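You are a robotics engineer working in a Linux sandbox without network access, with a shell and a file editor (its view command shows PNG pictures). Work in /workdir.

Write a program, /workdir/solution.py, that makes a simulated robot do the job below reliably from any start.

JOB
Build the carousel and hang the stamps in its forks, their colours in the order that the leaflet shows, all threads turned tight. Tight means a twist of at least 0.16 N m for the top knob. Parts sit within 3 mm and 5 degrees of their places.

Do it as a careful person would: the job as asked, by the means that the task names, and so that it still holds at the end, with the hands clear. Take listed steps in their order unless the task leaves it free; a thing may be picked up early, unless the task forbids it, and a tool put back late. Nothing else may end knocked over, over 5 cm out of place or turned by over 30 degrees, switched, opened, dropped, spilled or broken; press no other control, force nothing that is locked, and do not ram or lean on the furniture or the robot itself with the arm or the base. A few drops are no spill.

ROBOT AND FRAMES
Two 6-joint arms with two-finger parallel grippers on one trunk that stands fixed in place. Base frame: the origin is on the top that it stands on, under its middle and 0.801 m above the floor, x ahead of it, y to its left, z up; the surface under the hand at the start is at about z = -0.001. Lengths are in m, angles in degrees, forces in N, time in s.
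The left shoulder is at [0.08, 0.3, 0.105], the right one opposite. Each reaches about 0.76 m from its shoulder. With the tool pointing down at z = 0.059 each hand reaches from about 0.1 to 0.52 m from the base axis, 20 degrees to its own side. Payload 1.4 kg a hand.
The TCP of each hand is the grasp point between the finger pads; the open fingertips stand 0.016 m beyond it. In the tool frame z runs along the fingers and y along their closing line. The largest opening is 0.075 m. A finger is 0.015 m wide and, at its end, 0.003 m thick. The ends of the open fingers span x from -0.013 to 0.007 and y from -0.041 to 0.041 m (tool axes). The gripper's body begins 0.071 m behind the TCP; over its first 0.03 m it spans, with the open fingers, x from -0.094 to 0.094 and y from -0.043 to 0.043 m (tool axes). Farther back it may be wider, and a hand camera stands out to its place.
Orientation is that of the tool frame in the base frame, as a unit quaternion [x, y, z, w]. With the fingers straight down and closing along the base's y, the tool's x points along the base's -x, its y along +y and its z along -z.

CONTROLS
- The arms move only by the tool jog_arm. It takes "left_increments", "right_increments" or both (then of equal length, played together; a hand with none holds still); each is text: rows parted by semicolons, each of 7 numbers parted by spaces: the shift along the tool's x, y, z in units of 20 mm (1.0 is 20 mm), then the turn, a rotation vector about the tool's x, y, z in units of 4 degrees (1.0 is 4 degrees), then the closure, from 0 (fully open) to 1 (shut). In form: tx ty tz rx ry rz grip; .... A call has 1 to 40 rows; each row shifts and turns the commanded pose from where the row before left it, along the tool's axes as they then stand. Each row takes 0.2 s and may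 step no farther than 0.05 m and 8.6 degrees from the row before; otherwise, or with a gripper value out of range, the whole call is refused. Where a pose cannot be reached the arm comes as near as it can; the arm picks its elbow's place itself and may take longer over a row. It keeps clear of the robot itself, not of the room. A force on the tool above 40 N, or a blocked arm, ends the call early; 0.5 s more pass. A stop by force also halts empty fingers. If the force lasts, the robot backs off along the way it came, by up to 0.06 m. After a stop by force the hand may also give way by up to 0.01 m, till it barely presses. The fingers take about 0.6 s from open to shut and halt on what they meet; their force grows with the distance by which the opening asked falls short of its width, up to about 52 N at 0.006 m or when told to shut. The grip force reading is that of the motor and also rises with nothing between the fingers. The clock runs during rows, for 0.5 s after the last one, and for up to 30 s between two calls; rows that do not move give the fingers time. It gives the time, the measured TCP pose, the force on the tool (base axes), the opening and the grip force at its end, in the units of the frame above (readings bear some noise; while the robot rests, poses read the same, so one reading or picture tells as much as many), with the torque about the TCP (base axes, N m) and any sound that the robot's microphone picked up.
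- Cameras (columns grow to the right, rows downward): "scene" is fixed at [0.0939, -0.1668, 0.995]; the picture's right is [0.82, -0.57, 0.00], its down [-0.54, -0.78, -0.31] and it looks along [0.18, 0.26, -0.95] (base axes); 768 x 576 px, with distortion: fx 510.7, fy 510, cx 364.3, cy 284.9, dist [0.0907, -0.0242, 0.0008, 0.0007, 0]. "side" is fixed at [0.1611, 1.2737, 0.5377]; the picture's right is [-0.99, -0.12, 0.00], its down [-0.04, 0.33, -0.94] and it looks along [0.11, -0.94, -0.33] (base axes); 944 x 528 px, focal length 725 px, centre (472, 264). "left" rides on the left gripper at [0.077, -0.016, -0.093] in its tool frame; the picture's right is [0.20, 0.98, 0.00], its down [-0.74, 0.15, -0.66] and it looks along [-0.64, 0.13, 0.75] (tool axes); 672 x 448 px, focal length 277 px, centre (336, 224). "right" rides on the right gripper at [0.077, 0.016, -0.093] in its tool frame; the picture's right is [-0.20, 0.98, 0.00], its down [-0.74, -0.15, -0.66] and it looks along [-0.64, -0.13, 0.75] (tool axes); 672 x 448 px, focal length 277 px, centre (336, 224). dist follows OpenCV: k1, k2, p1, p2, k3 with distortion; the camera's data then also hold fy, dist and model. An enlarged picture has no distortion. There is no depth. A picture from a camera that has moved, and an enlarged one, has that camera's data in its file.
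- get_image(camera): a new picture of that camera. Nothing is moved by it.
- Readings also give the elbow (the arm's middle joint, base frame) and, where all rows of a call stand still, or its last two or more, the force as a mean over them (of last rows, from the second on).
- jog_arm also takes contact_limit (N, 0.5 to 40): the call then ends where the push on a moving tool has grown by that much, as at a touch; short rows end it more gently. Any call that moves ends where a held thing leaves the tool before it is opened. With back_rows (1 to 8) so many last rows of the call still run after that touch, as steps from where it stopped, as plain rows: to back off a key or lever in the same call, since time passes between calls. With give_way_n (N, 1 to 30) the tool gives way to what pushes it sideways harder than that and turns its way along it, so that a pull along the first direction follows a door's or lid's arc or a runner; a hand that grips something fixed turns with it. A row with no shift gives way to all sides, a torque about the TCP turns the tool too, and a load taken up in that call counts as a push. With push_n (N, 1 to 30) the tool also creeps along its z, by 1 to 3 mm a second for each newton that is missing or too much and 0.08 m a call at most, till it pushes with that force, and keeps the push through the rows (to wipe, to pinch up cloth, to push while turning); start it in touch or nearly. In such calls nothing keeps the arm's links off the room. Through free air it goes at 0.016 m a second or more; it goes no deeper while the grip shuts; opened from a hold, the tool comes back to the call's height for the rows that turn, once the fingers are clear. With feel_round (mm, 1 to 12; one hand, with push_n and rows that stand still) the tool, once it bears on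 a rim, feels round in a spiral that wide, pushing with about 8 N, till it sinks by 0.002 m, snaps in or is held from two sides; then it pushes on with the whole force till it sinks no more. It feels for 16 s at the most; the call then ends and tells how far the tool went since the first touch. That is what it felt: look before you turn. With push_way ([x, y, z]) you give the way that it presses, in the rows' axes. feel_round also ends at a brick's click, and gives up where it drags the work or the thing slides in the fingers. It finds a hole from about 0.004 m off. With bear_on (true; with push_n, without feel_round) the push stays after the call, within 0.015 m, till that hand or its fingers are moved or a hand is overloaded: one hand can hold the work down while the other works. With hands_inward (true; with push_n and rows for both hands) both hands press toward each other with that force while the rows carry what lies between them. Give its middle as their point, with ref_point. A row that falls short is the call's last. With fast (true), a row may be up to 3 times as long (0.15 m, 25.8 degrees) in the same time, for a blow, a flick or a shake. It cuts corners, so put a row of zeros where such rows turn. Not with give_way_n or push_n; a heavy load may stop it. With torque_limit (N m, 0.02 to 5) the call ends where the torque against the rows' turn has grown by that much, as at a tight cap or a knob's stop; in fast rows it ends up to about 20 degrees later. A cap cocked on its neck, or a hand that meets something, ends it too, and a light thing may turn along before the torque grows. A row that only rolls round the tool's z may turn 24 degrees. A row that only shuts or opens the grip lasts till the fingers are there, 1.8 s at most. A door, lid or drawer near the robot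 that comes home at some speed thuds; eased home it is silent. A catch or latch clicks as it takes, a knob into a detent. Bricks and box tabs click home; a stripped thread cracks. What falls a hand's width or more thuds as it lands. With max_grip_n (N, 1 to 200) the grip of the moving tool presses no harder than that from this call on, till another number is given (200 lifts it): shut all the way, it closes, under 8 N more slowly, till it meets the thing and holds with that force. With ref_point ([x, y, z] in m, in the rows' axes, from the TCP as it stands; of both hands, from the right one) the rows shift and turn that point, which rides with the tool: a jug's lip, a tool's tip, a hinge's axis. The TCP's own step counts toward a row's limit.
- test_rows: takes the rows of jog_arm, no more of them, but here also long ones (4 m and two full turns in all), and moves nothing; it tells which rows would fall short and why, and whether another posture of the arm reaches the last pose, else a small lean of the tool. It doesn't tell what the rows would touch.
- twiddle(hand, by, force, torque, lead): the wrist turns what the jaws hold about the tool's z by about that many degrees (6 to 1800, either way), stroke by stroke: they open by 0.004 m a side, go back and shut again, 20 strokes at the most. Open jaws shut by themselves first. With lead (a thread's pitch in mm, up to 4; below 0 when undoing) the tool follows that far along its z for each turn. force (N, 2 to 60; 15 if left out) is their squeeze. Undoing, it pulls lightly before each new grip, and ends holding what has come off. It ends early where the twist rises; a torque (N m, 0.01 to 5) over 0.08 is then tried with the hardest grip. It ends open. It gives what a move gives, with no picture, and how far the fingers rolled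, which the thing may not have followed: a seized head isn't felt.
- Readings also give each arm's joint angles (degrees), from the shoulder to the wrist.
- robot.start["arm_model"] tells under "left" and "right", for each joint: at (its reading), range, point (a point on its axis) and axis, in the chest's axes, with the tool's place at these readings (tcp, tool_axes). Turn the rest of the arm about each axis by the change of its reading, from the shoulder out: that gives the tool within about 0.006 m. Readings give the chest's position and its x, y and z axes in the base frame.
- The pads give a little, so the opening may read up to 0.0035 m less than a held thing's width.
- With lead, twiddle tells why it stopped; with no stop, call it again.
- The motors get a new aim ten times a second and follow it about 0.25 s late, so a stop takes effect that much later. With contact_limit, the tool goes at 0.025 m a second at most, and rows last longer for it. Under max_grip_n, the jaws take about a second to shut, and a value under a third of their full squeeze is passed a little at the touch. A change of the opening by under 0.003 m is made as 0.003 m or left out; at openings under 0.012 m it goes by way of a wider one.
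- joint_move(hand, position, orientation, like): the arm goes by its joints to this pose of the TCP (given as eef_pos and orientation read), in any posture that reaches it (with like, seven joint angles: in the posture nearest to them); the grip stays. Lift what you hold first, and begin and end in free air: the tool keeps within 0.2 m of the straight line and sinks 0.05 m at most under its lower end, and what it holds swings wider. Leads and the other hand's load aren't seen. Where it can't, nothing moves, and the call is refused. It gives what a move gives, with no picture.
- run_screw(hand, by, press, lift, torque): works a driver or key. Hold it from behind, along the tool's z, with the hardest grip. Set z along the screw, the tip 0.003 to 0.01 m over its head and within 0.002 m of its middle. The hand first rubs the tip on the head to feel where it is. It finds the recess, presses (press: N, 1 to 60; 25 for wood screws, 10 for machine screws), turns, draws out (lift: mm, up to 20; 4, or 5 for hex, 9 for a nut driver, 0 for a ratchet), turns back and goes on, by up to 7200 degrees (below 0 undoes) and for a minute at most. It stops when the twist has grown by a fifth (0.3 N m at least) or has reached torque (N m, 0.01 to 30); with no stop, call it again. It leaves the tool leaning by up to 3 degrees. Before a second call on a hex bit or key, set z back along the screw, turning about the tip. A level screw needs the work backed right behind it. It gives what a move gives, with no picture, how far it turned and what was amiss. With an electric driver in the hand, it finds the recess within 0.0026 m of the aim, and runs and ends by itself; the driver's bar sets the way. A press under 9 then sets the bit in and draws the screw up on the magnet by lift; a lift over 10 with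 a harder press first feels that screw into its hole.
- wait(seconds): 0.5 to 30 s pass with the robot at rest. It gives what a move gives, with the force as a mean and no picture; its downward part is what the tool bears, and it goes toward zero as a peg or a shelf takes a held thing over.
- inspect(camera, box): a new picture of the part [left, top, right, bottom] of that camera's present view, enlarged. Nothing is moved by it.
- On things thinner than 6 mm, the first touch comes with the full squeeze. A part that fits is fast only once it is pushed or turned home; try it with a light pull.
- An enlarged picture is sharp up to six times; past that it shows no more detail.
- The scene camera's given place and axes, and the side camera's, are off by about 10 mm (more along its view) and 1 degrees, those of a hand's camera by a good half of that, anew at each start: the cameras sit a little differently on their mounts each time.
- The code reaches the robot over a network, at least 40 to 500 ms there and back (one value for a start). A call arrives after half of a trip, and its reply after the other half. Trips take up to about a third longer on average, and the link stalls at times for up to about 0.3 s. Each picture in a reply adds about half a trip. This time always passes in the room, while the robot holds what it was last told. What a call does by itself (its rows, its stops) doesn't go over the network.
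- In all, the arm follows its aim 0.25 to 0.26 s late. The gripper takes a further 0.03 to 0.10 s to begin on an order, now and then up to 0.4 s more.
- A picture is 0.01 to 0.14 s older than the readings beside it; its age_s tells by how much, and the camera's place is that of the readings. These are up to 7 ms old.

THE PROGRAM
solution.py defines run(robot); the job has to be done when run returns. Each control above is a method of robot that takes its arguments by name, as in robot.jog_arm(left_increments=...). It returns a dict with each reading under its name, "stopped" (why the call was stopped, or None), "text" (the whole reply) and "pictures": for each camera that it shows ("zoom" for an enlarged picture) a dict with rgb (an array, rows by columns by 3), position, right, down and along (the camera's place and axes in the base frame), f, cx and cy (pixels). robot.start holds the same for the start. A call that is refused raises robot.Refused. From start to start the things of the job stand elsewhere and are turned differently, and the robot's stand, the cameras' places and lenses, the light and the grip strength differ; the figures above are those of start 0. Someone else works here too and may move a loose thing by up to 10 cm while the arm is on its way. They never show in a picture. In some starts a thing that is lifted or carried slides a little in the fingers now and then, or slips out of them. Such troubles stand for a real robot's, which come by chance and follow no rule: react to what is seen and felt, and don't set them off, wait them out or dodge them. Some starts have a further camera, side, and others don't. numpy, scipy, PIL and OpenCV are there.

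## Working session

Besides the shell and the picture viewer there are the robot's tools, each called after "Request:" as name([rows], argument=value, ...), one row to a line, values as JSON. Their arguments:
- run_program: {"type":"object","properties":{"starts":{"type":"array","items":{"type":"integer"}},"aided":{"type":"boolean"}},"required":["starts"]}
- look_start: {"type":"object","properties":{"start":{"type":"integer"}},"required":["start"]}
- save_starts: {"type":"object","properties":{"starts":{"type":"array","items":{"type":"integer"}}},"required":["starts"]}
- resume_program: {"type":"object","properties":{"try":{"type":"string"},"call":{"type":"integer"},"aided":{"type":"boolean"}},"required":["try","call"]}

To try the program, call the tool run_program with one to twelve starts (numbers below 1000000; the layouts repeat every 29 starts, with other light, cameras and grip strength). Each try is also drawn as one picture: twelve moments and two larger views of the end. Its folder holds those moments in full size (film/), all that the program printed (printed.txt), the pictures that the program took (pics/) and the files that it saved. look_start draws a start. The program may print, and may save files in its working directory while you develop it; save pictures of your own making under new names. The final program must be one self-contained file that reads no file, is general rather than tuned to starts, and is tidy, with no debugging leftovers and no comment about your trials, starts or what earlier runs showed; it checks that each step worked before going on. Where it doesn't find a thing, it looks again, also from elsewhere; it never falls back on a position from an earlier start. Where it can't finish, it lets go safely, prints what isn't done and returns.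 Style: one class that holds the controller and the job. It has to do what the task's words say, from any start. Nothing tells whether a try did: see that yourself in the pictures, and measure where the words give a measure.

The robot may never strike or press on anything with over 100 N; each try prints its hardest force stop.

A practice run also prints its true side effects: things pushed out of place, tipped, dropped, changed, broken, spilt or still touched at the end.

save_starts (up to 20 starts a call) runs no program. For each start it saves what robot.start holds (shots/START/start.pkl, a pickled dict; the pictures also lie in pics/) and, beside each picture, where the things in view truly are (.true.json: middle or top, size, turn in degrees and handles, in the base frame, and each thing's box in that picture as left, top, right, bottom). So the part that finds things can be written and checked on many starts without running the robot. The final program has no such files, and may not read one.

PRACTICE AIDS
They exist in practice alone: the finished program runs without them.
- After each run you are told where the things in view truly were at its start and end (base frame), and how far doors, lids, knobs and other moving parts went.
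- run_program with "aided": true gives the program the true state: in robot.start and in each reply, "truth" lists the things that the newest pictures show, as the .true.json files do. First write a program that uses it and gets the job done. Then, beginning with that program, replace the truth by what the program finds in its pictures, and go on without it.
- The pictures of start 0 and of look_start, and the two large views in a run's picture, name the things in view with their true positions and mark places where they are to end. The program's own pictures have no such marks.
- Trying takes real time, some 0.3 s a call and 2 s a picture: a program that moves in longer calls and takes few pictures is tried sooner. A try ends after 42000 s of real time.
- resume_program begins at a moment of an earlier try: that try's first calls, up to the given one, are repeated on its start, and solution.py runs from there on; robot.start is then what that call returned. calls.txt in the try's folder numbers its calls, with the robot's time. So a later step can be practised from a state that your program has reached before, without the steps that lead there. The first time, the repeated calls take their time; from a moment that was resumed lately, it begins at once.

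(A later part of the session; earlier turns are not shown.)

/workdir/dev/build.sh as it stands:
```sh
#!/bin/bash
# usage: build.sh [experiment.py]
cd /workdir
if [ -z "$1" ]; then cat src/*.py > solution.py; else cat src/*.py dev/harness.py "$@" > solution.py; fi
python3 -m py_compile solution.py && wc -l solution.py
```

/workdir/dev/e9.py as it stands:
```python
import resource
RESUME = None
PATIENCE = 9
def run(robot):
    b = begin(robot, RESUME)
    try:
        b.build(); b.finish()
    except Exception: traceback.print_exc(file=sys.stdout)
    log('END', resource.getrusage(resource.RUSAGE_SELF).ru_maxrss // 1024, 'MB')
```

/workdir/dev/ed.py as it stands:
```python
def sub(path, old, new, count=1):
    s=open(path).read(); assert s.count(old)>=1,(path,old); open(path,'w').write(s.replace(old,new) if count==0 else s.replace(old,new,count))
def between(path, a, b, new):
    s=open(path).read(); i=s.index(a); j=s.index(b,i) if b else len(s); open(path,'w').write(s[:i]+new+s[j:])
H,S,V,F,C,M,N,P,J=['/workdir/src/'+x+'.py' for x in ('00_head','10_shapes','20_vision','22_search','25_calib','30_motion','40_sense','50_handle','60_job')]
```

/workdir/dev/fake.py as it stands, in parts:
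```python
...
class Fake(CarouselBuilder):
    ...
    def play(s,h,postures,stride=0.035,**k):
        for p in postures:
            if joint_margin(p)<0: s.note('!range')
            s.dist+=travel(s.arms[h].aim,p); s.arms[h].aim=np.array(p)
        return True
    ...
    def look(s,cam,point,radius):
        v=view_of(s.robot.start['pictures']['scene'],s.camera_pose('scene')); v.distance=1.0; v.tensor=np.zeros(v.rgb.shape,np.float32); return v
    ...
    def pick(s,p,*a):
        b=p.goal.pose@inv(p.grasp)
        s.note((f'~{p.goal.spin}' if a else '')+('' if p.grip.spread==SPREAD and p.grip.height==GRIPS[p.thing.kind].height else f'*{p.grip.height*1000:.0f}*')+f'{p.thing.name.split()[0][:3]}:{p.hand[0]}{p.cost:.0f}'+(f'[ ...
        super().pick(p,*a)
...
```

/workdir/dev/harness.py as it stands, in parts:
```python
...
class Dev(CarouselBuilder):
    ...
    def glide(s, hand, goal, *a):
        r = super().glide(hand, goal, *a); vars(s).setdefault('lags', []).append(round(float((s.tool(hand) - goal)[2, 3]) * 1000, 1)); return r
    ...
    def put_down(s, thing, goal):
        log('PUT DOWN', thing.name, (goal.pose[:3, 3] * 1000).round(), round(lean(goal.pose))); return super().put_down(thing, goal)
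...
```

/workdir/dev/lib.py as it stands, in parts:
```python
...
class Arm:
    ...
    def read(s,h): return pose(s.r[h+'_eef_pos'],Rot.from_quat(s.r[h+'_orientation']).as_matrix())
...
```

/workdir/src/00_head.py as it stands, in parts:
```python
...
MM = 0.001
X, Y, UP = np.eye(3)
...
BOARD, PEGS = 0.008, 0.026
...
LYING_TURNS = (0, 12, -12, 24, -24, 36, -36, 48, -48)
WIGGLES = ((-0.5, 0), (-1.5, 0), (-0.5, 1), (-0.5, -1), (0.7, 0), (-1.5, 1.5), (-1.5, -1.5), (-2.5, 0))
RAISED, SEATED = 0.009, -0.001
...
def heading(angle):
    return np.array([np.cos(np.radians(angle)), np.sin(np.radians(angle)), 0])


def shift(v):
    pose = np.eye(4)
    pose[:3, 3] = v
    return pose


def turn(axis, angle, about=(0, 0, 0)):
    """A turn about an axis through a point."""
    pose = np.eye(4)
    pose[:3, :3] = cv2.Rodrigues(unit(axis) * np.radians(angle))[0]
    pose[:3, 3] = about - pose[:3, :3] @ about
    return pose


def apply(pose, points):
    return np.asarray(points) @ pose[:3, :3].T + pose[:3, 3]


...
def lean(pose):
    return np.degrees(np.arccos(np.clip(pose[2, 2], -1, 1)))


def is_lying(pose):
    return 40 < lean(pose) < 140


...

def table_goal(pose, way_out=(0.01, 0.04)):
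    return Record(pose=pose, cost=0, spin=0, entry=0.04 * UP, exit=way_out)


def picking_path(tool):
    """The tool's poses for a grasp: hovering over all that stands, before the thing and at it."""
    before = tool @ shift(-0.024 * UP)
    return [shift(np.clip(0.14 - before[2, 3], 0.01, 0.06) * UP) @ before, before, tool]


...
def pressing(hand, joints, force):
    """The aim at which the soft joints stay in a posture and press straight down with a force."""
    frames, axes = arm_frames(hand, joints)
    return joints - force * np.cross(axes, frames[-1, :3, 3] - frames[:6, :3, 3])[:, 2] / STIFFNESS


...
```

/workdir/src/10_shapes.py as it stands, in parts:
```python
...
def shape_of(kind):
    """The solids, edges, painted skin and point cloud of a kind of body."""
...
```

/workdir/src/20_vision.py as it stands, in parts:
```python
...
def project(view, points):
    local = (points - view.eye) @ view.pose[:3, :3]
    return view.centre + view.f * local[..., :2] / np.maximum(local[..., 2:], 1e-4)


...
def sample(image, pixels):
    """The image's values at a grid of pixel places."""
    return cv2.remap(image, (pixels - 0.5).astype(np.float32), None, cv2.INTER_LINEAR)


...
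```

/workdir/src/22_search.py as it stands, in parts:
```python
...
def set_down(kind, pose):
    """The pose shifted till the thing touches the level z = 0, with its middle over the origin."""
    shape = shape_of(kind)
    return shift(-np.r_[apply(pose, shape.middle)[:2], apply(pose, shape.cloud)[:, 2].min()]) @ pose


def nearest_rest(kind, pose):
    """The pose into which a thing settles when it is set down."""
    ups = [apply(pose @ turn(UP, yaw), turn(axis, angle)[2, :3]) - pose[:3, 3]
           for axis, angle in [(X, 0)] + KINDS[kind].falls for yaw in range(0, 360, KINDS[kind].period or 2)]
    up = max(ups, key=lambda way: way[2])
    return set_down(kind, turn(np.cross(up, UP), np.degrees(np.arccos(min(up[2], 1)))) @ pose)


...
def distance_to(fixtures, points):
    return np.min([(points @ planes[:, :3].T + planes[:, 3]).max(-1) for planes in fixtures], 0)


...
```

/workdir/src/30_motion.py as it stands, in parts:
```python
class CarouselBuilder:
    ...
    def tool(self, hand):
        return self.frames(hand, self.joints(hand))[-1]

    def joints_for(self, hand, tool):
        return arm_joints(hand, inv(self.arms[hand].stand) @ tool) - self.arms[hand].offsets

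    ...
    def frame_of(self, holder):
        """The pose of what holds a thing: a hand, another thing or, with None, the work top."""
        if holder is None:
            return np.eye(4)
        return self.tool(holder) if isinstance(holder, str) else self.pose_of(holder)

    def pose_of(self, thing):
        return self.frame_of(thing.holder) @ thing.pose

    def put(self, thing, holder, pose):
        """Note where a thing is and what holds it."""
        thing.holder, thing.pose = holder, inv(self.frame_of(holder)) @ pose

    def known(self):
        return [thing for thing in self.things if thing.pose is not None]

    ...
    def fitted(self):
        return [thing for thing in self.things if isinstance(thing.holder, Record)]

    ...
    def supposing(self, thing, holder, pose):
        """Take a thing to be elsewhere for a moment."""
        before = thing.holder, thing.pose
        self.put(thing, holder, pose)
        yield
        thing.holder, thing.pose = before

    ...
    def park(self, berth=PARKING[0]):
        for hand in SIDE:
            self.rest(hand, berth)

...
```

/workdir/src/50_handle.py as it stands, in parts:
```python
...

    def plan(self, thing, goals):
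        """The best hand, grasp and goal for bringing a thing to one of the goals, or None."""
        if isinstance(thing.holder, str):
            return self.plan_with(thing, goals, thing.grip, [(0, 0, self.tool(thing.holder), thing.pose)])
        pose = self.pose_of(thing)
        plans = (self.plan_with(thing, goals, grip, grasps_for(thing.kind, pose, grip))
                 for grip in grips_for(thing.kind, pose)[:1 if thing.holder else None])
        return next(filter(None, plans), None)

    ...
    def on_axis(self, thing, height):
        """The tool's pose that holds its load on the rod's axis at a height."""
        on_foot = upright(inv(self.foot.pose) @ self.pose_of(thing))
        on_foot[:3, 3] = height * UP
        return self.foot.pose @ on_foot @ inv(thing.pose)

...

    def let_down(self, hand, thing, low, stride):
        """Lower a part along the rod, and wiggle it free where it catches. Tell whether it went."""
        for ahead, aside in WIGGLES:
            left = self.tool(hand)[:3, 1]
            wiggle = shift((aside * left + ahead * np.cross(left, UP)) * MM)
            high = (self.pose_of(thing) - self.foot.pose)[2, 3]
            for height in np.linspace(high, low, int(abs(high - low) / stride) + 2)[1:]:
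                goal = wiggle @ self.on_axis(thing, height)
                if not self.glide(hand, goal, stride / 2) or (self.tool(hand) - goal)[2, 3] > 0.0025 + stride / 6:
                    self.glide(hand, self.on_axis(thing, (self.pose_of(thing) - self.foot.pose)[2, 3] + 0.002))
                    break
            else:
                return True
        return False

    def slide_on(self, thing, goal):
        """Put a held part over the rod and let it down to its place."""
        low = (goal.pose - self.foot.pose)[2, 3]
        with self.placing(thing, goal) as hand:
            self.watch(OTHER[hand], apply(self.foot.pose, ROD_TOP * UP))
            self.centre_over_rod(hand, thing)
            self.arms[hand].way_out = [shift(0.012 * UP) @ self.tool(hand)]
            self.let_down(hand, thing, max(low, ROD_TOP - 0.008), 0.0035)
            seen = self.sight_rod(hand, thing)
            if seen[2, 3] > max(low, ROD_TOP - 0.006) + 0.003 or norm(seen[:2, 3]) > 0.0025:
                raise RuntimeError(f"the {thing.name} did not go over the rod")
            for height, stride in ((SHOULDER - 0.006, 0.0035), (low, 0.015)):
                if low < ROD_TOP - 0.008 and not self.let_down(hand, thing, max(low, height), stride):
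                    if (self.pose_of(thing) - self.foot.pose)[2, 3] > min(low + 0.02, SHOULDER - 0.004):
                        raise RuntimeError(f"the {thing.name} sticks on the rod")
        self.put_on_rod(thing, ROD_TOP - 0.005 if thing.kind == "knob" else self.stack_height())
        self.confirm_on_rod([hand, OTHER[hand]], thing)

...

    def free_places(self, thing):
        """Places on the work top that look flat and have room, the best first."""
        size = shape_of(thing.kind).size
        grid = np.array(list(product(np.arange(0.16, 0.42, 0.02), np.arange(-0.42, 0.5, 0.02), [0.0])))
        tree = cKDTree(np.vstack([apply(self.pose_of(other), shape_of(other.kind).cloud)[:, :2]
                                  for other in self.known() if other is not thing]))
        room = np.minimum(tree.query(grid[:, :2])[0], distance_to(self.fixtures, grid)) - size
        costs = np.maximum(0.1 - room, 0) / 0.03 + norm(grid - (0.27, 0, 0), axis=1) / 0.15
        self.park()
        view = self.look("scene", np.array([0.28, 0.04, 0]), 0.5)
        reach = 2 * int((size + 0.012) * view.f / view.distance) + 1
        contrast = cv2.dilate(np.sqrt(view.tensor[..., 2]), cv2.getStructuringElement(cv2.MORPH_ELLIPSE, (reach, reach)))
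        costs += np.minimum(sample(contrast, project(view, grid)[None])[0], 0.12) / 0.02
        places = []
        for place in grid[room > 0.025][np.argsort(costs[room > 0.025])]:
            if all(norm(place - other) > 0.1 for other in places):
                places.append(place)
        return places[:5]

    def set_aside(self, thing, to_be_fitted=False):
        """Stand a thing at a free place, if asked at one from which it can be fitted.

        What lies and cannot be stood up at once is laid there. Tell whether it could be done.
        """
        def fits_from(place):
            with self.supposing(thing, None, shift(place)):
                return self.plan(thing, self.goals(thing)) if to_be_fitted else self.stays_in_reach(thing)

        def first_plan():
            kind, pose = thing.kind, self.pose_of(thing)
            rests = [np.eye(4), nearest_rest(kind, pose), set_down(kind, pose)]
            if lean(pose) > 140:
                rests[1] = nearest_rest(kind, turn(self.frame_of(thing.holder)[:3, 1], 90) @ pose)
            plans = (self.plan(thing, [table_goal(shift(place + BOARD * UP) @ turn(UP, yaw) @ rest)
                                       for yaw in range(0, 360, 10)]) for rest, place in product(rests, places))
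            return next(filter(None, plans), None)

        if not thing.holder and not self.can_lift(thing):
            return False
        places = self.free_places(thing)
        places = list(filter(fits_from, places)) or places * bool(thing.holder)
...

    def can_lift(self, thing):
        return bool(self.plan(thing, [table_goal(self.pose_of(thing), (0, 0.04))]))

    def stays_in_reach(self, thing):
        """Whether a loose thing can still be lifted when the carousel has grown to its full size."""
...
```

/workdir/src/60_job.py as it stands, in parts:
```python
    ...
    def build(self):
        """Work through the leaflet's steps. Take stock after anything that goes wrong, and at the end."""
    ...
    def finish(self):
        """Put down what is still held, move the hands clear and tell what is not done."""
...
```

Request:
run_program(starts=[36,37,40,35,62])

```text
start 36: the program ran to its end; ended at 1474 s after 1596 calls; force stops 0; side effects: none; picture: runs/022_start36/film.png
truly, at the start (base frame, m): carousel foot middle [0.278, 0.178, 0.102], turned -7.0 degrees; spacer tube middle [0.113, 0.065, 0.033], turned 104.0 degrees; large wheel middle [0.31, -0.031, 0.016], turned -8.0 degrees; office stamp middle [0.305, 0.362, 0.041], turned 98.0 degrees; office stamp middle [0.324, 0.434, 0.041], turned -96.0 degrees; office stamp middle [0.281, 0.517, 0.041], turned -94.0 degrees; office stamp middle [0.233, 0.531, 0.041], turned -94.0 degrees; office stamp middle [0.221, 0.387, 0.041], turned 110.0 degrees; office stamp middle [0.168, 0.558, 0.033], turned 62.0 degrees; spacer tube middle [0.158, -0.199, 0.041], turned -95.0 degrees; small wheel middle [0.286, -0.208, 0.016], turned -97.0 degrees; office stamp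 middle [0.349, 0.512, 0.041], turned -94.0 degrees; office stamp middle [0.208, 0.449, 0.041], turned -94.0 degrees; office stamp middle [0.406, 0.295, 0.011], turned -89.0 degrees; office stamp middle [0.276, 0.445, 0.041], turned -94.0 degrees; top knob middle [0.13, 0.189, 0.016], turned 174.0 degrees
truly, at the end (base frame, m): carousel foot middle [0.279, 0.18, 0.102], turned -11.0 degrees; spacer tube middle [0.279, 0.18, 0.055], turned 54.0 degrees; large wheel middle [0.279, 0.18, 0.098], turned 162.0 degrees; office stamp middle [0.347, 0.159, 0.078], turned -107.0 degrees; office stamp middle [0.332, 0.228, 0.078], turned 133.0 degrees; office stamp middle [0.264, 0.249, 0.078], turned -168.0 degrees; office stamp middle [0.211, 0.2, 0.078], turned -107.0 degrees; office stamp middle [0.227, 0.131, 0.078], turned 132.0 degrees; office stamp middle [0.296, 0.11, 0.078], turned -167.0 degrees; spacer tube middle [0.279, 0.18, 0.141], turned -36.0 degrees; small wheel middle [0.279, 0.18, 0.184], turned 168.0 degrees; office stamp middle [0.287, 0.219, 0.164], turned 168.0 degrees; office stamp middle [0.239, 0.188, 0.164], turned -101.0 degrees; office stamp middle [0.271, 0.14, 0.164], turned -12.0 degrees; office stamp middle [0.32, 0.172, 0.164], turned 78.0 degrees; top knob middle [0.279, 0.18, 0.21], turned 137.0 degrees

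start 37: the program ran to its end; ended at 1512 s after 1092 calls; force stops 0; side effects: none; picture: runs/022_start37/film.png
truly, at the start (base frame, m): carousel foot middle [0.306, -0.026, 0.102], turned -96.0 degrees; spacer tube middle [0.139, -0.358, 0.007], turned 96.0 degrees; large wheel middle [0.319, -0.211, 0.015], turned -94.0 degrees; office stamp middle [0.346, 0.212, 0.04], turned -14.0 degrees; office stamp middle [0.388, 0.259, 0.04], turned -94.0 degrees; office stamp middle [0.33, 0.308, 0.04], turned -180.0 degrees; office stamp middle [0.263, 0.351, 0.04], turned -160.0 degrees; office stamp middle [0.259, 0.214, 0.04], turned 128.0 degrees; office stamp middle [0.401, 0.108, 0.04], turned 153.0 degrees; spacer tube middle [0.213, -0.394, 0.04], turned 122.0 degrees; small wheel middle [0.364, -0.394, 0.015], turned -14.0 degrees; office stamp middle [0.391, 0.309, 0.04], turned -28.0 degrees; office stamp middle [0.262, 0.283, 0.04], turned 98.0 degrees; office stamp middle [0.243, 0.125, 0.04], turned -94.0 degrees; office stamp middle [0.32, 0.264, 0.04], turned -94.0 degrees; top knob middle [0.197, -0.162, 0.023], turned 30.0 degrees
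truly, at the end (base frame, m): carousel foot middle [0.305, -0.02, 0.102], turned -141.0 degrees; spacer tube middle [0.305, -0.02, 0.14], turned 91.0 degrees; large wheel middle [0.305, -0.02, 0.097], turned 51.0 degrees; office stamp middle [0.26, -0.077, 0.077], turned 142.0 degrees; office stamp middle [0.33, -0.087, 0.077], turned 20.0 degrees; office stamp middle [0.376, -0.031, 0.077], turned 81.0 degrees; office stamp middle [0.35, 0.035, 0.077], turned 141.0 degrees; office stamp middle [0.28, 0.046, 0.077], turned 21.0 degrees; office stamp middle [0.235, -0.009, 0.077], turned -99.0 degrees; spacer tube middle [0.305, -0.021, 0.054], turned -134.0 degrees; small wheel middle [0.305, -0.021, 0.183], turned -89.0 degrees; office stamp middle [0.306, 0.019, 0.163], turned -178.0 degrees; office stamp middle [0.265, -0.02, 0.163], turned 90.0 degrees; office stamp middle [0.306, -0.063, 0.163], turned -1.0 degrees; office stamp middle [0.346, -0.02, 0.163], turned 89.0 degrees; top knob middle [0.305, -0.02, 0.209], turned -4.0 degrees

start 40: the program ran to its end; ended at 1493 s after 1525 calls; force stops 0; side effects: none; picture: runs/022_start40/film.png
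truly, at the start (base frame, m): carousel foot middle [0.268, 0.127, 0.1], turned 68.0 degrees; spacer tube middle [0.144, -0.203, 0.03], turned -125.0 degrees; large wheel middle [0.286, -0.066, 0.013], turned -90.0 degrees; office stamp middle [0.255, 0.336, 0.038], turned -90.0 degrees; office stamp middle [0.33, 0.43, 0.038], turned -33.0 degrees; office stamp middle [0.237, 0.476, 0.038], turned 67.0 degrees; office stamp middle [0.312, 0.355, 0.038], turned -167.0 degrees; office stamp middle [0.198, 0.358, 0.038], turned 175.0 degrees; office stamp middle [0.255, 0.264, 0.038], turned -90.0 degrees; spacer tube middle [0.227, -0.205, 0.038], turned -113.0 degrees; small wheel middle [0.316, -0.223, 0.013], turned -90.0 degrees; office stamp middle [0.323, 0.48, 0.038], turned -90.0 degrees; office stamp middle [0.211, 0.426, 0.038], turned -171.0 degrees; office stamp middle [0.187, 0.263, 0.038], turned -90.0 degrees; office stamp middle [0.247, 0.385, 0.038], turned 2.0 degrees; top knob middle [0.127, 0.216, 0.013], turned -139.0 degrees
truly, at the end (base frame, m): carousel foot middle [0.273, 0.131, 0.1], turned 28.0 degrees; spacer tube middle [0.273, 0.131, 0.052], turned -113.0 degrees; large wheel middle [0.273, 0.131, 0.095], turned 161.0 degrees; office stamp middle [0.288, 0.061, 0.075], turned 10.0 degrees; office stamp middle [0.341, 0.109, 0.075], turned 72.0 degrees; office stamp middle [0.327, 0.177, 0.075], turned -49.0 degrees; office stamp middle [0.259, 0.201, 0.075], turned 11.0 degrees; office stamp middle [0.206, 0.155, 0.075], turned 72.0 degrees; office stamp middle [0.221, 0.083, 0.075], turned -46.0 degrees; spacer tube middle [0.273, 0.131, 0.138], turned -107.0 degrees; small wheel middle [0.273, 0.131, 0.181], turned 77.0 degrees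; office stamp middle [0.313, 0.121, 0.161], turned 78.0 degrees; office stamp middle [0.283, 0.172, 0.161], turned -12.0 degrees; office stamp middle [0.234, 0.139, 0.161], turned -102.0 degrees; office stamp middle [0.263, 0.092, 0.161], turned -16.0 degrees; top knob middle [0.273, 0.131, 0.207], turned 101.0 degrees

start 35: the program ran to its end; ended at 1736 s after 1250 calls; force stops 0; side effects: none; picture: runs/022_start35/film.png
truly, at the start (base frame, m): carousel foot middle [0.304, 0.118, 0.101], turned -85.0 degrees; spacer tube middle [0.16, -0.096, 0.04], turned -29.0 degrees; large wheel middle [0.289, -0.057, 0.015], turned -90.0 degrees; office stamp middle [0.275, 0.343, 0.04], turned -60.0 degrees; office stamp middle [0.334, 0.454, 0.04], turned 134.0 degrees; office stamp middle [0.242, 0.49, 0.04], turned 41.0 degrees; office stamp middle [0.195, 0.49, 0.04], turned -90.0 degrees; office stamp middle [0.339, 0.348, 0.04], turned 19.0 degrees; office stamp middle [0.261, 0.273, 0.04], turned -90.0 degrees; spacer tube middle [0.219, -0.192, 0.04], turned 53.0 degrees; small wheel middle [0.318, -0.214, 0.015], turned -90.0 degrees; office stamp middle [0.265, 0.402, 0.04], turned -164.0 degrees; office stamp middle [0.203, 0.439, 0.04], turned -154.0 degrees; office stamp middle [0.363, 0.188, 0.009], turned -142.0 degrees; office stamp middle [0.214, 0.359, 0.04], turned 111.0 degrees; top knob middle [0.16, 0.196, 0.014], turned -54.0 degrees
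truly, at the end (base frame, m): carousel foot middle [0.312, 0.124, 0.101], turned -148.0 degrees; spacer tube middle [0.312, 0.124, 0.14], turned -52.0 degrees; large wheel middle [0.312, 0.124, 0.097], turned 21.0 degrees; office stamp middle [0.257, 0.169, 0.077], turned -128.0 degrees; office stamp middle [0.244, 0.097, 0.077], turned 112.0 degrees; office stamp middle [0.301, 0.053, 0.077], turned -9.0 degrees; office stamp middle [0.368, 0.078, 0.077], turned 51.0 degrees; office stamp middle [0.378, 0.15, 0.077], turned -69.0 degrees; office stamp middle [0.323, 0.194, 0.077], turned 171.0 degrees; small wheel middle [0.312, 0.124, 0.183], turned 33.0 degrees; office stamp middle [0.289, 0.157, 0.163], turned 33.0 degrees; office stamp middle [0.278, 0.103, 0.163], turned 121.0 degrees; office stamp middle [0.335, 0.088, 0.163], turned 32.0 degrees; office stamp middle [0.347, 0.146, 0.163], turned -55.0 degrees; top knob middle [0.312, 0.124, 0.209], turned -149.0 degrees; small blue t-shirt middle [0.034, -0.603, 0.032], its own corners (two of the hem, then the upper outer ends) [[-0.046, -0.611, -0.001], [0.025, -0.599, -0.001], [0.082, -0.701, -0.001], [-0.02, -0.527, -0.001]], the middle of its top edge [0.121, -0.627, 0.006], 19% lying open

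start 62: the program ran to its end; ended at 1223 s after 1008 calls; force stops 0; side effects: none; picture: runs/022_start62/film.png
truly, at the start (base frame, m): carousel foot middle [0.352, 0.113, 0.094], turned -110.0 degrees; spacer tube middle [0.203, -0.09, 0.033], turned 95.0 degrees; large wheel middle [0.333, -0.076, 0.008], turned -106.0 degrees; office stamp middle [0.456, 0.293, 0.033], turned 46.0 degrees; office stamp middle [0.472, 0.366, 0.033], turned -105.0 degrees; office stamp middle [0.424, 0.453, 0.033], turned -105.0 degrees; office stamp middle [0.358, 0.47, 0.033], turned -105.0 degrees; office stamp middle [0.343, 0.351, 0.033], turned 5.0 degrees; office stamp middle [0.37, 0.244, 0.033], turned -105.0 degrees; spacer tube middle [0.206, -0.224, 0.033], turned 92.0 degrees; small wheel middle [0.319, -0.236, 0.008], turned -106.0 degrees; office stamp middle [0.49, 0.436, 0.033], turned -105.0 degrees; office stamp middle [0.396, 0.333, 0.033], turned -2.0 degrees; office stamp middle [0.304, 0.261, 0.033], turned -105.0 degrees; office stamp middle [0.406, 0.383, 0.033], turned -105.0 degrees; top knob middle [0.197, 0.066, 0.007], turned -110.0 degrees
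truly, at the end (base frame, m): carousel foot middle [0.358, 0.119, 0.094], turned 154.0 degrees; spacer tube middle [0.358, 0.119, 0.047], turned -32.0 degrees; large wheel middle [0.359, 0.119, 0.09], turned 50.0 degrees; office stamp middle [0.43, 0.106, 0.07], turned -99.0 degrees; office stamp middle [0.405, 0.173, 0.07], turned 141.0 degrees; office stamp middle [0.334, 0.185, 0.07], turned -159.0 degrees; office stamp middle [0.289, 0.129, 0.07], turned -99.0 degrees; office stamp middle [0.314, 0.063, 0.07], turned -40.0 degrees; office stamp middle [0.384, 0.052, 0.07], turned 21.0 degrees; spacer tube middle [0.359, 0.119, 0.133], turned 34.0 degrees; small wheel middle [0.359, 0.119, 0.176], turned 7.0 degrees; office stamp middle [0.354, 0.158, 0.156], turned -172.0 degrees; office stamp middle [0.319, 0.114, 0.156], turned -83.0 degrees; office stamp middle [0.365, 0.077, 0.156], turned 8.0 degrees; office stamp middle [0.4, 0.124, 0.156], turned 98.0 degrees; top knob middle [0.358, 0.119, 0.202], turned 176.0 degrees
```

```bash
cd /workdir && dev/S 022
```

```text
== runs/022_start35
  tea:r12 PUT@186 tub:l4 lar:r4 ora:l2 red:l7 yel:l6 ~-90yel:l8 gre:l3 ~-60gre:l8 blu:l3 ~-60blu:l9 bla:l2 tub:l0 sma:r1 kno:l3 tea:l3 pin:l8 ~90tea:l14 pur:l4 ~90tea:r13 whi:l5 
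  <1239> The carousel is built and filled.
   END n1250 t1736 c147 481 MB
== runs/022_start36
  tea:l2 PUT@177 tea:r4 PUT@227 tea:r18 PUT@266 tub:r4 lar:l4 
  <637> Looking again: the large wheel sticks on the rod.
   red:l2 ora:l3 bla:l6 ~-90ora:l9 yel:l3 gre:l6 ~-60yel:l8 blu:l5 tub:l1 sma:l2 kno:r6 pin:l3 whi:l4 ~-60whi:l11 ~-60whi:l14 pur:l3 tea:r3 
  <1585> The carousel is built and filled.
   END n1596 t1474 c167 500 MB
== runs/022_start37
  tub:r4 lar:r4 ora:l2 red:l4 bla:l7 ~90red:l9 blu:l5 ~90blu:l9 gre:l4 yel:l8 tub:r16 sma:r0 kno:l1 pin:l2 ~60pin:l9 tea:l2 ~90pin:r11 pur:l2 ~90tea:r11 whi:l3 whi:l3 (shows yellow stamp None [0.56]) 
  <1079> The carousel is built and filled.
   END n1092 t1512 c146 480 MB
== runs/022_start40
  kno:r5 PUT@217 tub:l4 lar:l4 
  <366> Looking again: the large wheel sticks on the rod.
   ora:l3 red:l5 bla:l6 ~-90ora:l9 yel:l3 gre:l4 ~-60yel:l8 blu:l4 tub:l1 sma:r1 kno:r1 whi:l2 ~-60whi:l10 pur:l3 ~60whi:l10 ~90whi:l17 pin:l3 ~90whi:r16 ~30pin:r6 tea:r10 (shows orange stamp None [0.7]) 
  <1514> The carousel is built and filled.
   END n1525 t1493 c170 506 MB
== runs/022_start62
  tub:r4 lar:l4 bla:l2 blu:l3 gre:l5 red:l6 ~-90bla:l9 ora:l3 ~-60ora:l8 yel:l3 tub:l1 sma:r2 kno:l1 pin:l2 tea:l3 ~-90pin:l10 whi:l3 ~-90whi:l10 pur:l5 (shows black stamp None [0.77]) 
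  <997> The carousel is built and filled.
   END n1008 t1223 c134 505 MB
```

```bash
cd /workdir && dev/L 022_start40 | awk -F'[][ ]' '{n=$2+0; if(n>0) l=n} l>=285 && l<=450' | grep -v "find\|shows" | cut -c1-200; dev/L 022_start36 | awk -F'[][ ]' '{n=$2+0; if(n>0) l=n} l>=160 && l<=730' | grep -v "find\|shows" | cut -c1-200
```

```text
[287 t250 c39] down 199 True [0.8, 1.0, 1.8, 0.9]
[289 t250 c40] rod [-0.9 -0.3 200.] lean 0.3 [0.72, 0.86, 0.88, 0.78]
[293 t254 c40] down 188 True [0.4, 1.3, 2.6, 1.6]
[305 t266 c40] down 23 True [1.6, 1.1, 1.2, 0.8, 0.1, -0.2, 0.3, 1.0, 0.4, -0.6, 0.7, 1.3]
[308 t269 c40] onrod [0.63]
[309 t271 c40] PICK large wheel left cost 3.8 grip 14/16 pick -60/42 place -41/42 [278. -59. 26.] [261. 129. 126.] 0
[315 t284 c41] see large wheel [0.7] [2.9 -2.3 1.6 0.1 -0.3 0.4]
[318 t288 c41] see large wheel [0.78] [-0.6 0.8 0.9 -0.3 0.2 -0.4]
[322 t293 c43] see large wheel [0.75] [-0.1 -1. -0.1 -0. -0. 5.3]
[329 t307 c44] rod [1.6 -0.1 224.3] lean 0.6 [0.74, 0.64, 0.7, 0.7]
[334 t312 c45] rod [-0.3 0.2 211.3] lean 0.1 [0.76, 0.65, 0.67, 0.77]
[338 t317 c45] down 199 True [-0.9, 0.2, -0.6, -0.1]
[340 t317 c46] rod [-0.4 0.4 199.2] lean 0.1 [0.78, 0.79, 0.68, 0.8]
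[366 t343 c46] down 188 False [-0.2, 0.5, 2.7, 4.3, 0.0, 2.9, 4.8, -0.5, 2.7, 4.6, -0.1, 2.7, 5.1, -0.9, 2.4, 3.8, 0.1, 2.7, 4.7, -0.5, 2.9, 5.5, -0.6, 2.6, 5.4, -0.7]
Looking again: the large wheel sticks on the rod.
[407 t383 c54] rod [-0. 0.9 224.4] lean 0.7 [0.79, 0.66, 0.69, 0.71]
[411 t387 c55] rod [0.2 0.4 210.6] lean 0.4 [0.76, 0.76, 0.64, 0.76]
[415 t392 c55] down 199 True [-0.2, -0.0, -0.5, -0.4]
[417 t392 c56] rod [-0.6 0.2 198.9] lean 0.3 [0.74, 0.92, 0.64, 0.83]
[421 t397 c56] down 188 True [0.0, -0.1, 0.0, -0.2]
[426 t402 c56] down 121 True [-0.9, -0.8, 0.1, 0.1, 0.9]
[429 t406 c57] onrod [0.74]
[166 t137 c29] PICK teal stamp left cost 1.5 grip 10/16 pick 1/40 place 1/40 [380. 293. 17.] [366. 100. 18.] 0
[170 t150 c29] see teal stamp [0.7] [1.8 1.2 -1. 0.1 -0.4 0.4]
[172 t152 c30] see teal stamp [0.64] [0.8 -0. -0.8 0.1 -0.1 -0.]
[177 t157 c30] see teal stamp [0.81] [1.2 0.6 0.2 -0.3 -0.6 -0.3]
[177 t157 c30] PUT DOWN teal stamp [366. 100. 18.] 88
[180 t163 c31] see teal stamp [0.87] [0.1 0.5 -0.1 0.1 0.1 0.]
[193 t175 c31] see teal stamp [0.81] [-1.3 -1.7 1.8 -0. 0.2 0.1]
[212 t186 c34] PICK teal stamp right cost 3.9 grip 10/16 pick 1/32 place -29/31 [376. 97. 16.] [270. -404. 18.] 0
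[219 t204 c36] see teal stamp [0.79] [-0.5 3.7 0.1 0. 0.3 -0.3]
[221 t206 c36] see teal stamp [0.81] [-0.4 0.9 0.2 0.2 -0.7 -0.1]
[227 t212 c36] see teal stamp [0.86] [1.5 0.3 0.9 0.2 0.4 -0.7]
[227 t212 c36] PUT DOWN teal stamp [271. -403. 18.] 88
[230 t219 c36] see teal stamp [0.81] [-0.1 -0.2 -0.2 -0.1 -0.3 -0.1]
[243 t232 c37] see teal stamp [0.81] [0.6 0.1 1.4 -0.7 0.4 -0.1]
[255 t240 c38] PICK teal stamp right cost 18.2 grip 56/16 pick -78/14 place 27/78 [324. -436. 21.] [400. 100. 8.] 0
[258 t246 c38] see teal stamp [0.8] [-1.8 1.3 -1. 0.8 -0.7 -0.1]
[260 t248 c38] see teal stamp [0.78] [0.7 0. -0.4 0.1 0.2 0.2]
[266 t254 c38] see teal stamp [0.78] [1.1 2.2 0.6 -0.1 -0.1 -3.7]
[266 t254 c38] PUT DOWN teal stamp [400. 100. 8.] 0
[269 t263 c39] see teal stamp [0.75] [-0.5 -0.1 0.1 -0.2 0.1 0.1]
[282 t275 c39] see teal stamp [0.73] [1.5 -1.9 0.5 -0.2 0.2 -2.]
[520 t277 c50] PICK tube right cost 4.2 grip 57/16 pick 90/57 place 66/57 [115. 63. 63.] [281. 178. 59.] 0
[524 t305 c50] see tube [0.85] [0.4 0.7 -2.9 0.1 -0.2 0.]
[526 t307 c50] see tube [0.89] [0.2 1.7 -1.1 -0. 0. 0.2]
[531 t312 c50] see tube [0.9] [0.4 -0.2 -0.5 1. -0. 0.]
[538 t325 c51] rod [-2.3 -2.3 223.5] lean 2.4 [0.92, 0.83, 0.78, 0.61]
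[544 t330 c51] rod [-1.9 -0.7 210.1] lean 0.3 [0.9, 0.74, 0.72, 0.61]
[550 t333 c52] rod [1.4 0.4 211.3] lean 0.8 [0.91, 0.7, 0.81, 0.57]
[554 t335 c52] rod [0.2 -1. 211.7] lean 0.1 [0.94, 0.71, 0.74, 0.6]
[558 t340 c52] down 199 True [-1.7, -2.1, -1.2, -1.6]
[560 t340 c52] rod [-0.2 -0.6 197.3] lean 0.1 [0.93, 0.84, 0.77, 0.64]
[563 t343 c52] down 188 True [-1.2, -0.6, -0.7]
[572 t352 c52] down 59 True [-0.9, -1.1, -0.6, 0.7, 2.5, 4.7, 2.7, 2.9, 4.1]
[575 t355 c53] onrod [0.74]
[576 t356 c53] PICK large wheel left cost 3.8 grip 14/16 pick -40/42 place -31/42 [308. -29. 26.] [279. 175. 130.] 0
[583 t372 c54] see large wheel [0.73] [0.5 -2.2 1.6 -0.4 -0.1 0.1]
[586 t375 c54] see large wheel [0.83] [0. -0.6 0.1 0. 0. -0.1]
[590 t380 c56] see large wheel [0.82] [0.4 -0. -0.2 -0.5 0.1 -6.9]
[599 t395 c57] rod [-4. -1.1 224.5] lean 0.4 [0.82, 0.76, 0.64, 0.71]
[605 t400 c58] rod [0.4 -0.6 211.7] lean 0.2 [0.8, 0.83, 0.7, 0.84]
[609 t405 c58] down 199 True [1.2, 0.1, 0.5, 0.1]
[611 t405 c59] rod [-1. 0.3 198.5] lean 0.1 [0.81, 0.9, 0.69, 0.73]
[637 t431 c59] down 188 False [0.3, 0.3, 2.7, 4.3, -0.6, 2.4, 4.7, -0.7, 2.4, 4.2, -0.6, 2.4, 4.3, -0.8, 2.5, 4.2, -0.6, 2.4, 4.8, -0.9, 2.3, 4.5, -0.9, 2.6, 5.1, -1.0]
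Looking again: the large wheel sticks on the rod.
[675 t466 c65] rod [-0.2 2.9 225.1] lean 1.0 [0.8, 0.75, 0.69, 0.7]
[681 t471 c66] rod [-1.4 0.1 211.] lean 0.3 [0.79, 0.76, 0.71, 0.78]
[684 t473 c67] rod [-0.4 -0.2 211.9] lean 0.2 [0.77, 0.76, 0.72, 0.72]
[688 t478 c67] down 199 True [-0.3, 0.3, -0.5, 0.1]
[690 t478 c68] rod [0.6 -0.1 198.5] lean 0.2 [0.79, 0.83, 0.68, 0.74]
[697 t485 c68] down 188 True [0.3, 1.6, 4.6, 0.8, 0.7, 0.9, 1.2]
[702 t490 c68] down 121 True [1.3, 1.6, 0.7, 0.8, 1.6]
[705 t493 c68] onrod [0.83]
```

```bash
cd /workdir && python3 - <<'E'
exec(open('dev/ed.py').read())
between(P,'    def let_down(self','    def slide_on(self','''    def rub_round(self, hand, thing):
        """Ease a part that has caught on the rod, and rub it lightly in a spiral so that it drops on."""
        height = self.height_of(thing)
        self.glide(hand, self.on_axis(thing, height + 0.001))
        tools = [shift(0.0024 * share * heading(1700 * share)) @ self.on_axis(thing, height)
                 for share in np.linspace(0, 1, 38)]
        self.play(hand, [pressing(hand, self.joints_for(hand, tool), 2) for tool in tools])

    def let_down(self, hand, thing, low, stride):
        """Lower a part along the rod, and free it where it catches. Tell whether it went."""
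        for ahead, aside in WIGGLES:
            left, high = self.tool(hand)[:3, 1], self.height_of(thing)
            wiggle = shift((aside * left + ahead * np.cross(left, UP)) * MM)
            for height in np.linspace(high, low, int(abs(high - low) / stride) + 2)[1:]:
                goal = wiggle @ self.on_axis(thing, height)
                went = self.glide(hand, goal, stride / 2)
                if not went or self.height_of(thing) > height + 0.0025 + stride / 6:
                    self.rub_round(hand, thing)
                    break
            else:
                return True
        return False

''')
sub(P,"if (self.pose_of(thing) - self.foot.pose)[2, 3] > min(low","if self.height_of(thing) > min(low")
sub(M,"    def put(self, thing","    def height_of(self, thing):\n        return (self.pose_of(thing) - self.foot.pose)[2, 3]\n\n    def put(self, thing")
sub(H,"WIGGLES = ((-0.5, 0), (-1.5, 0), (-0.5, 1), (-0.5, -1), (0.7, 0), (-1.5, 1.5), (-1.5, -1.5), (-2.5, 0))","WIGGLES = ((0, 0), (-0.5, 0), (-1.5, 0), (0.7, 0), (-0.5, 1.2), (-0.5, -1.2), (-2.5, 0))")
between(P,'    def free_places(self','    def can_lift(self','''    def free_places(self, thing):
        """The best places on the work top that look flat and have room, each after its cost."""
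        size = shape_of(thing.kind).size
        grid = np.array(list(product(np.arange(0.16, 0.42, 0.02), np.arange(-0.42, 0.5, 0.02), [0.0])))
        tree = cKDTree(np.vstack([apply(self.pose_of(other), shape_of(other.kind).cloud)[:, :2]
                                  for other in self.known() if other is not thing]))
        room = np.min([tree.query(grid[:, :2])[0], norm(grid - self.foot.pose[:3, 3], axis=1) - 0.09]
                      + [distance_to(self.fixtures, grid + up * UP) for up in (0, 0.13)], 0) - size
        self.park()
        view = self.look("scene", np.array([0.28, 0.04, 0]), 0.5)
        width = 2 * int((size + 0.012) * view.f / view.distance) + 1
        disc = cv2.getStructuringElement(cv2.MORPH_ELLIPSE, (width, width))
        contrast = sample(cv2.dilate(np.sqrt(view.tensor[..., 2]), disc), project(view, grid)[None])[0]
        costs = (np.maximum(0.1 - room, 0) / 0.015 + norm(grid - (0.25, 0, 0), axis=1) / 0.08
                 + np.minimum(contrast, 0.12) / 0.01)
        places = []
        for k in np.argsort(costs):
            if room[k] > 0.015 and all(norm(grid[k] - other) > 0.08 for _, other in places):
                places.append((costs[k], grid[k]))
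        return places[:6]

    def table_goals(self, thing, places, rest):
        """The ways to set a thing down at the places. To lay it costs as much more as to stand it up."""
        goals, lying = [], is_lying(rest)
        for (cost, place), yaw in product(places, range(0, 360, 20 if lying else 10)):
            goals.append(table_goal(shift(place + BOARD * UP) @ turn(UP, yaw) @ rest, cost))
            if lying:
                with self.supposing(thing, None, goals[-1].pose):
                    plan = self.plan(thing, self.table_goals(thing, [(0, place)], np.eye(4)), False)
                goals[-1].cost += plan.cost if plan else 30
        return goals

    def set_aside(self, thing, to_be_fitted=False):
        """Stand a thing at a free place, if asked at one from which it can be fitted.

        What cannot be stood up at once is laid there. Tell whether it could be done.
        """
        def fits_from(place):
            with self.supposing(thing, None, shift(place)):
                return self.plan(thing, self.goals(thing)) if to_be_fitted else self.stays_in_reach(thing)

        if not thing.holder and not self.can_lift(thing):
            return False
        places = self.free_places(thing)
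        places = [pair for pair in places if fits_from(pair[1])] or places * bool(thing.holder)
        kind, pose = thing.kind, self.pose_of(thing)
        tipped = turn(self.frame_of(thing.holder)[:3, 1], -90 * (lean(pose) > 140)) @ pose
        for rest in (np.eye(4), nearest_rest(kind, tipped), set_down(kind, pose)) if places else ():
            goals = self.table_goals(thing, places, rest)
            plan = self.plan(thing, goals)
            if plan:
                if not thing.holder:
                    self.pick(plan)
                self.put_down(thing, (self.plan(thing, goals) or plan).goal)
                return True
        return False

''')
sub(P,"[table_goal(self.pose_of(thing), (0, 0.04))]","[table_goal(self.pose_of(thing), 0, 0)]")
between(H,'def table_goal(','def picking_path(','''def table_goal(pose, cost, back=0.01):
    return Record(pose=pose, cost=cost, spin=0, entry=0.04 * UP, exit=(back, 0.04))


''')
sub(P,"def plan(self, thing, goals):","def plan(self, thing, goals, any_grip=True):")
sub(P,"[:1 if thing.holder else None]","[:None if any_grip and not thing.holder else 1]")
E
cat runs/022_start40/marks.txt | head -8 | tr '\n' ' '; cat runs/022_start36/marks.txt | head -9| tr '\n' ' '; python3 dev/fake.py 5 6 7
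cat > dev/res.sh <<'E'
#!/bin/bash
# usage: res.sh run mark "stop lambda"
cd /workdir; sed "s|^RESUME = None|RESUME = '$1/mark_$(printf %04d $2).pkl'\nSTOP = ${3:-None}|" dev/e9.py > /tmp/e9r.py
[ -n "$3" ] && sed -i 's/b.build(); b.finish()/b.take_stock0 = b.take_stock; b.take_stock = lambda: STOP(b) or b.take_stock0(); globals().update(MARKS=False); b.build()/' /tmp/e9r.py
dev/build.sh /tmp/e9r.py
E
chmod +x dev/res.sh
```

```text
152 0152 231 0231 268 0268 309 0309 323 0323 401 0401 430 0430 534 0534 150 0150 194 0194 244 0244 283 0283 532 0532 576 0576 591 0591 669 0669 706 0706 5 16 True 30s real kno:l18[-112>-177/42] ASIDE[160.  60.]0 tub:l5 lar:l5 gre:l2 yel:l3 ora:l6 ~90yel:l10 red:l4 ~60yel:r8 bla:l4 blu:l12 tub:l1 sma:l1 kno:l1 screw:l40/90 whi:l4 pin:l5 ~-60whi:l10 ~-60whi:l15 pur:l3 ~-60pur:l10 tea:r14
6 16 True 22s real tea:r17[103>59/52] ASIDE[ 240. -400.]0 tub:l3 lar:l4 red:l2 bla:l2 ora:l5 blu:l6 ~90bla:l10 gre:l3 ~90bla:r9 yel:l4 tub:l0 sma:r1 kno:r1 screw:l46/105 pur:l4 tea:r4 whi:l6 ~90pur:r11 pin:l4
7 16 True 36s real *10*tea:l10[1>-119/40] ASIDE[177.  30.]88 tea:r7[61>-140/48] ASIDE[ 240. -400.]0 tub:l4 lar:l4 red:l2 bla:l4 blu:l7 ora:l7 ~-90red:l11 yel:l4 ~-90yel:l10 gre:l3 tub:r1 sma:l2 kno:r6 screw:l40/90 pin:l4 whi:l4 ~-60whi:l11 tea:r7 ~-60tea:r14 pur:l3
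```

```bash
cd /workdir && dev/res.sh 022_start40 323 "lambda s: len(s.fitted()) > 1"
```

```text
2361 solution.py
```

Request:
resume_program(try="022_start40", call=323)

```text
start 40: the program ran to its end; ended at 354 s after 39 calls; force stops 0; side effects: none; picture: runs/023_start40/film.png
truly, at the start (base frame, m): carousel foot middle [0.268, 0.127, 0.1], turned 68.0 degrees; spacer tube middle [0.144, -0.203, 0.03], turned -125.0 degrees; large wheel middle [0.286, -0.066, 0.013], turned -90.0 degrees; office stamp middle [0.255, 0.336, 0.038], turned -90.0 degrees; office stamp middle [0.33, 0.43, 0.038], turned -33.0 degrees; office stamp middle [0.237, 0.476, 0.038], turned 67.0 degrees; office stamp middle [0.312, 0.355, 0.038], turned -167.0 degrees; office stamp middle [0.198, 0.358, 0.038], turned 175.0 degrees; office stamp middle [0.255, 0.264, 0.038], turned -90.0 degrees; spacer tube middle [0.227, -0.205, 0.038], turned -113.0 degrees; small wheel middle [0.316, -0.223, 0.013], turned -90.0 degrees; office stamp middle [0.323, 0.48, 0.038], turned -90.0 degrees; office stamp middle [0.211, 0.426, 0.038], turned -171.0 degrees; office stamp middle [0.187, 0.263, 0.038], turned -90.0 degrees; office stamp middle [0.247, 0.385, 0.038], turned 2.0 degrees; top knob middle [0.127, 0.216, 0.013], turned -139.0 degrees
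truly, at the end (base frame, m): carousel foot middle [0.268, 0.127, 0.1], turned 68.0 degrees; spacer tube middle [0.268, 0.126, 0.052], turned -66.0 degrees; large wheel middle [0.268, 0.126, 0.095], turned -71.0 degrees; office stamp middle [0.255, 0.336, 0.038], turned -90.0 degrees; office stamp middle [0.33, 0.43, 0.038], turned -33.0 degrees; office stamp middle [0.237, 0.476, 0.038], turned 67.0 degrees; office stamp middle [0.312, 0.355, 0.038], turned -167.0 degrees; office stamp middle [0.198, 0.358, 0.038], turned 175.0 degrees; office stamp middle [0.255, 0.264, 0.038], turned -90.0 degrees; spacer tube middle [0.227, -0.204, 0.038], turned -113.0 degrees; small wheel middle [0.316, -0.223, 0.013], turned -90.0 degrees; office stamp middle [0.323, 0.48, 0.038], turned -90.0 degrees; office stamp middle [0.211, 0.426, 0.038], turned -171.0 degrees; office stamp middle [0.187, 0.263, 0.038], turned -90.0 degrees; office stamp middle [0.247, 0.385, 0.038], turned 2.0 degrees; top knob middle [0.201, -0.425, 0.018], turned 7.0 degrees
```

```bash
cd /workdir && dev/L | grep -v "find\|shows"; dev/res.sh 022_start36 591 "lambda s: len(s.fitted()) > 1"
```

```text
runs/023_start40
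[329 t308 c2] rod [2.2 0.1 224.2] lean 0.7 [0.75, 0.6, 0.68, 0.7]
[335 t313 c3] rod [-0.4 0.8 211.6] lean 0.2 [0.76, 0.67, 0.7, 0.74]
[338 t315 c4] rod [-0.6 0.5 211.5] lean 0.3 [0.75, 0.66, 0.69, 0.72]
[345 t330 c4] down 199 True [0.1, 1.0, 3.8, 0.7, 1.1, 0.4]
[347 t330 c5] rod [-0.1 -0.5 199.6] lean 0.2 [0.75, 0.77, 0.71, 0.78]
[354 t345 c5] down 188 True [1.4, 0.6, 3.2, -0.2, 2.5, 1.6]
[359 t350 c5] down 127 True [1.5, 0.9, 0.5, -0.1, 0.8]
[362 t354 c6] onrod [0.78]
[362 t354 c6] END 168 MB
2361 solution.py
```

Request:
resume_program(try="022_start36", call=591)

```text
start 36: the program ran to its end; ended at 487 s after 61 calls; force stops 0; side effects: none; picture: runs/024_start36/film.png
truly, at the start (base frame, m): carousel foot middle [0.278, 0.178, 0.102], turned -7.0 degrees; spacer tube middle [0.113, 0.065, 0.033], turned 104.0 degrees; large wheel middle [0.31, -0.031, 0.016], turned -8.0 degrees; office stamp middle [0.305, 0.362, 0.041], turned 98.0 degrees; office stamp middle [0.324, 0.434, 0.041], turned -96.0 degrees; office stamp middle [0.281, 0.517, 0.041], turned -94.0 degrees; office stamp middle [0.233, 0.531, 0.041], turned -94.0 degrees; office stamp middle [0.221, 0.387, 0.041], turned 110.0 degrees; office stamp middle [0.168, 0.558, 0.033], turned 62.0 degrees; spacer tube middle [0.158, -0.199, 0.041], turned -95.0 degrees; small wheel middle [0.286, -0.208, 0.016], turned -97.0 degrees; office stamp middle [0.349, 0.512, 0.041], turned -94.0 degrees; office stamp middle [0.208, 0.449, 0.041], turned -94.0 degrees; office stamp middle [0.406, 0.295, 0.011], turned -89.0 degrees; office stamp middle [0.276, 0.445, 0.041], turned -94.0 degrees; top knob middle [0.13, 0.189, 0.016], turned 174.0 degrees
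truly, at the end (base frame, m): carousel foot middle [0.279, 0.178, 0.102], turned -7.0 degrees; spacer tube middle [0.28, 0.178, 0.055], turned 84.0 degrees; large wheel middle [0.279, 0.178, 0.098], turned 0.0 degrees; office stamp middle [0.305, 0.362, 0.041], turned 98.0 degrees; office stamp middle [0.324, 0.434, 0.041], turned -96.0 degrees; office stamp middle [0.281, 0.517, 0.041], turned -94.0 degrees; office stamp middle [0.233, 0.531, 0.041], turned -94.0 degrees; office stamp middle [0.221, 0.387, 0.041], turned 110.0 degrees; office stamp middle [0.168, 0.558, 0.033], turned 62.0 degrees; spacer tube middle [0.157, -0.199, 0.041], turned -95.0 degrees; small wheel middle [0.286, -0.208, 0.016], turned -97.0 degrees; office stamp middle [0.349, 0.512, 0.041], turned -94.0 degrees; office stamp middle [0.208, 0.449, 0.041], turned -94.0 degrees; office stamp middle [0.4, 0.099, 0.033], turned -62.0 degrees; office stamp middle [0.276, 0.445, 0.041], turned -94.0 degrees; top knob middle [0.13, 0.189, 0.016], turned 174.0 degrees
```

```bash
cd /workdir && dev/L | grep -v "find\|shows"
```

```text
runs/024_start36
[599 t395 c2] rod [-4.3 -0.4 223.9] lean 0.8 [0.83, 0.75, 0.65, 0.72]
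[604 t399 c3] rod [-1.4 -0.7 211.7] lean 0.1 [0.8, 0.83, 0.71, 0.82]
[607 t401 c4] rod [0.4 1. 212.1] lean 0.2 [0.8, 0.82, 0.7, 0.84]
[610 t403 c5] rod [0.6 0.9 212.] lean 0.1 [0.81, 0.83, 0.73, 0.83]
[613 t405 c6] rod [0. -0. 212.] lean 0.1 [0.82, 0.8, 0.73, 0.82]
[617 t410 c6] down 199 True [0.5, -0.1, 0.4, -0.3]
[619 t410 c7] rod [-0.7 -0.2 198.] lean 0.1 [0.78, 0.89, 0.71, 0.79]
[641 t468 c7] down 188 True [0.3, 1.9, 3.9, 0.5, 2.8, 4.3, 0.2, 2.8, 3.8, 0.7, 2.6, 3.1, 0.9, 3.4, 0.4, 2.9, 2.9]
[649 t484 c7] down 121 True [15.5, -2.0, -0.9, -0.4, -0.4, -1.2, -1.8]
[652 t487 c8] onrod [0.84]
[652 t487 c8] END 168 MB
```

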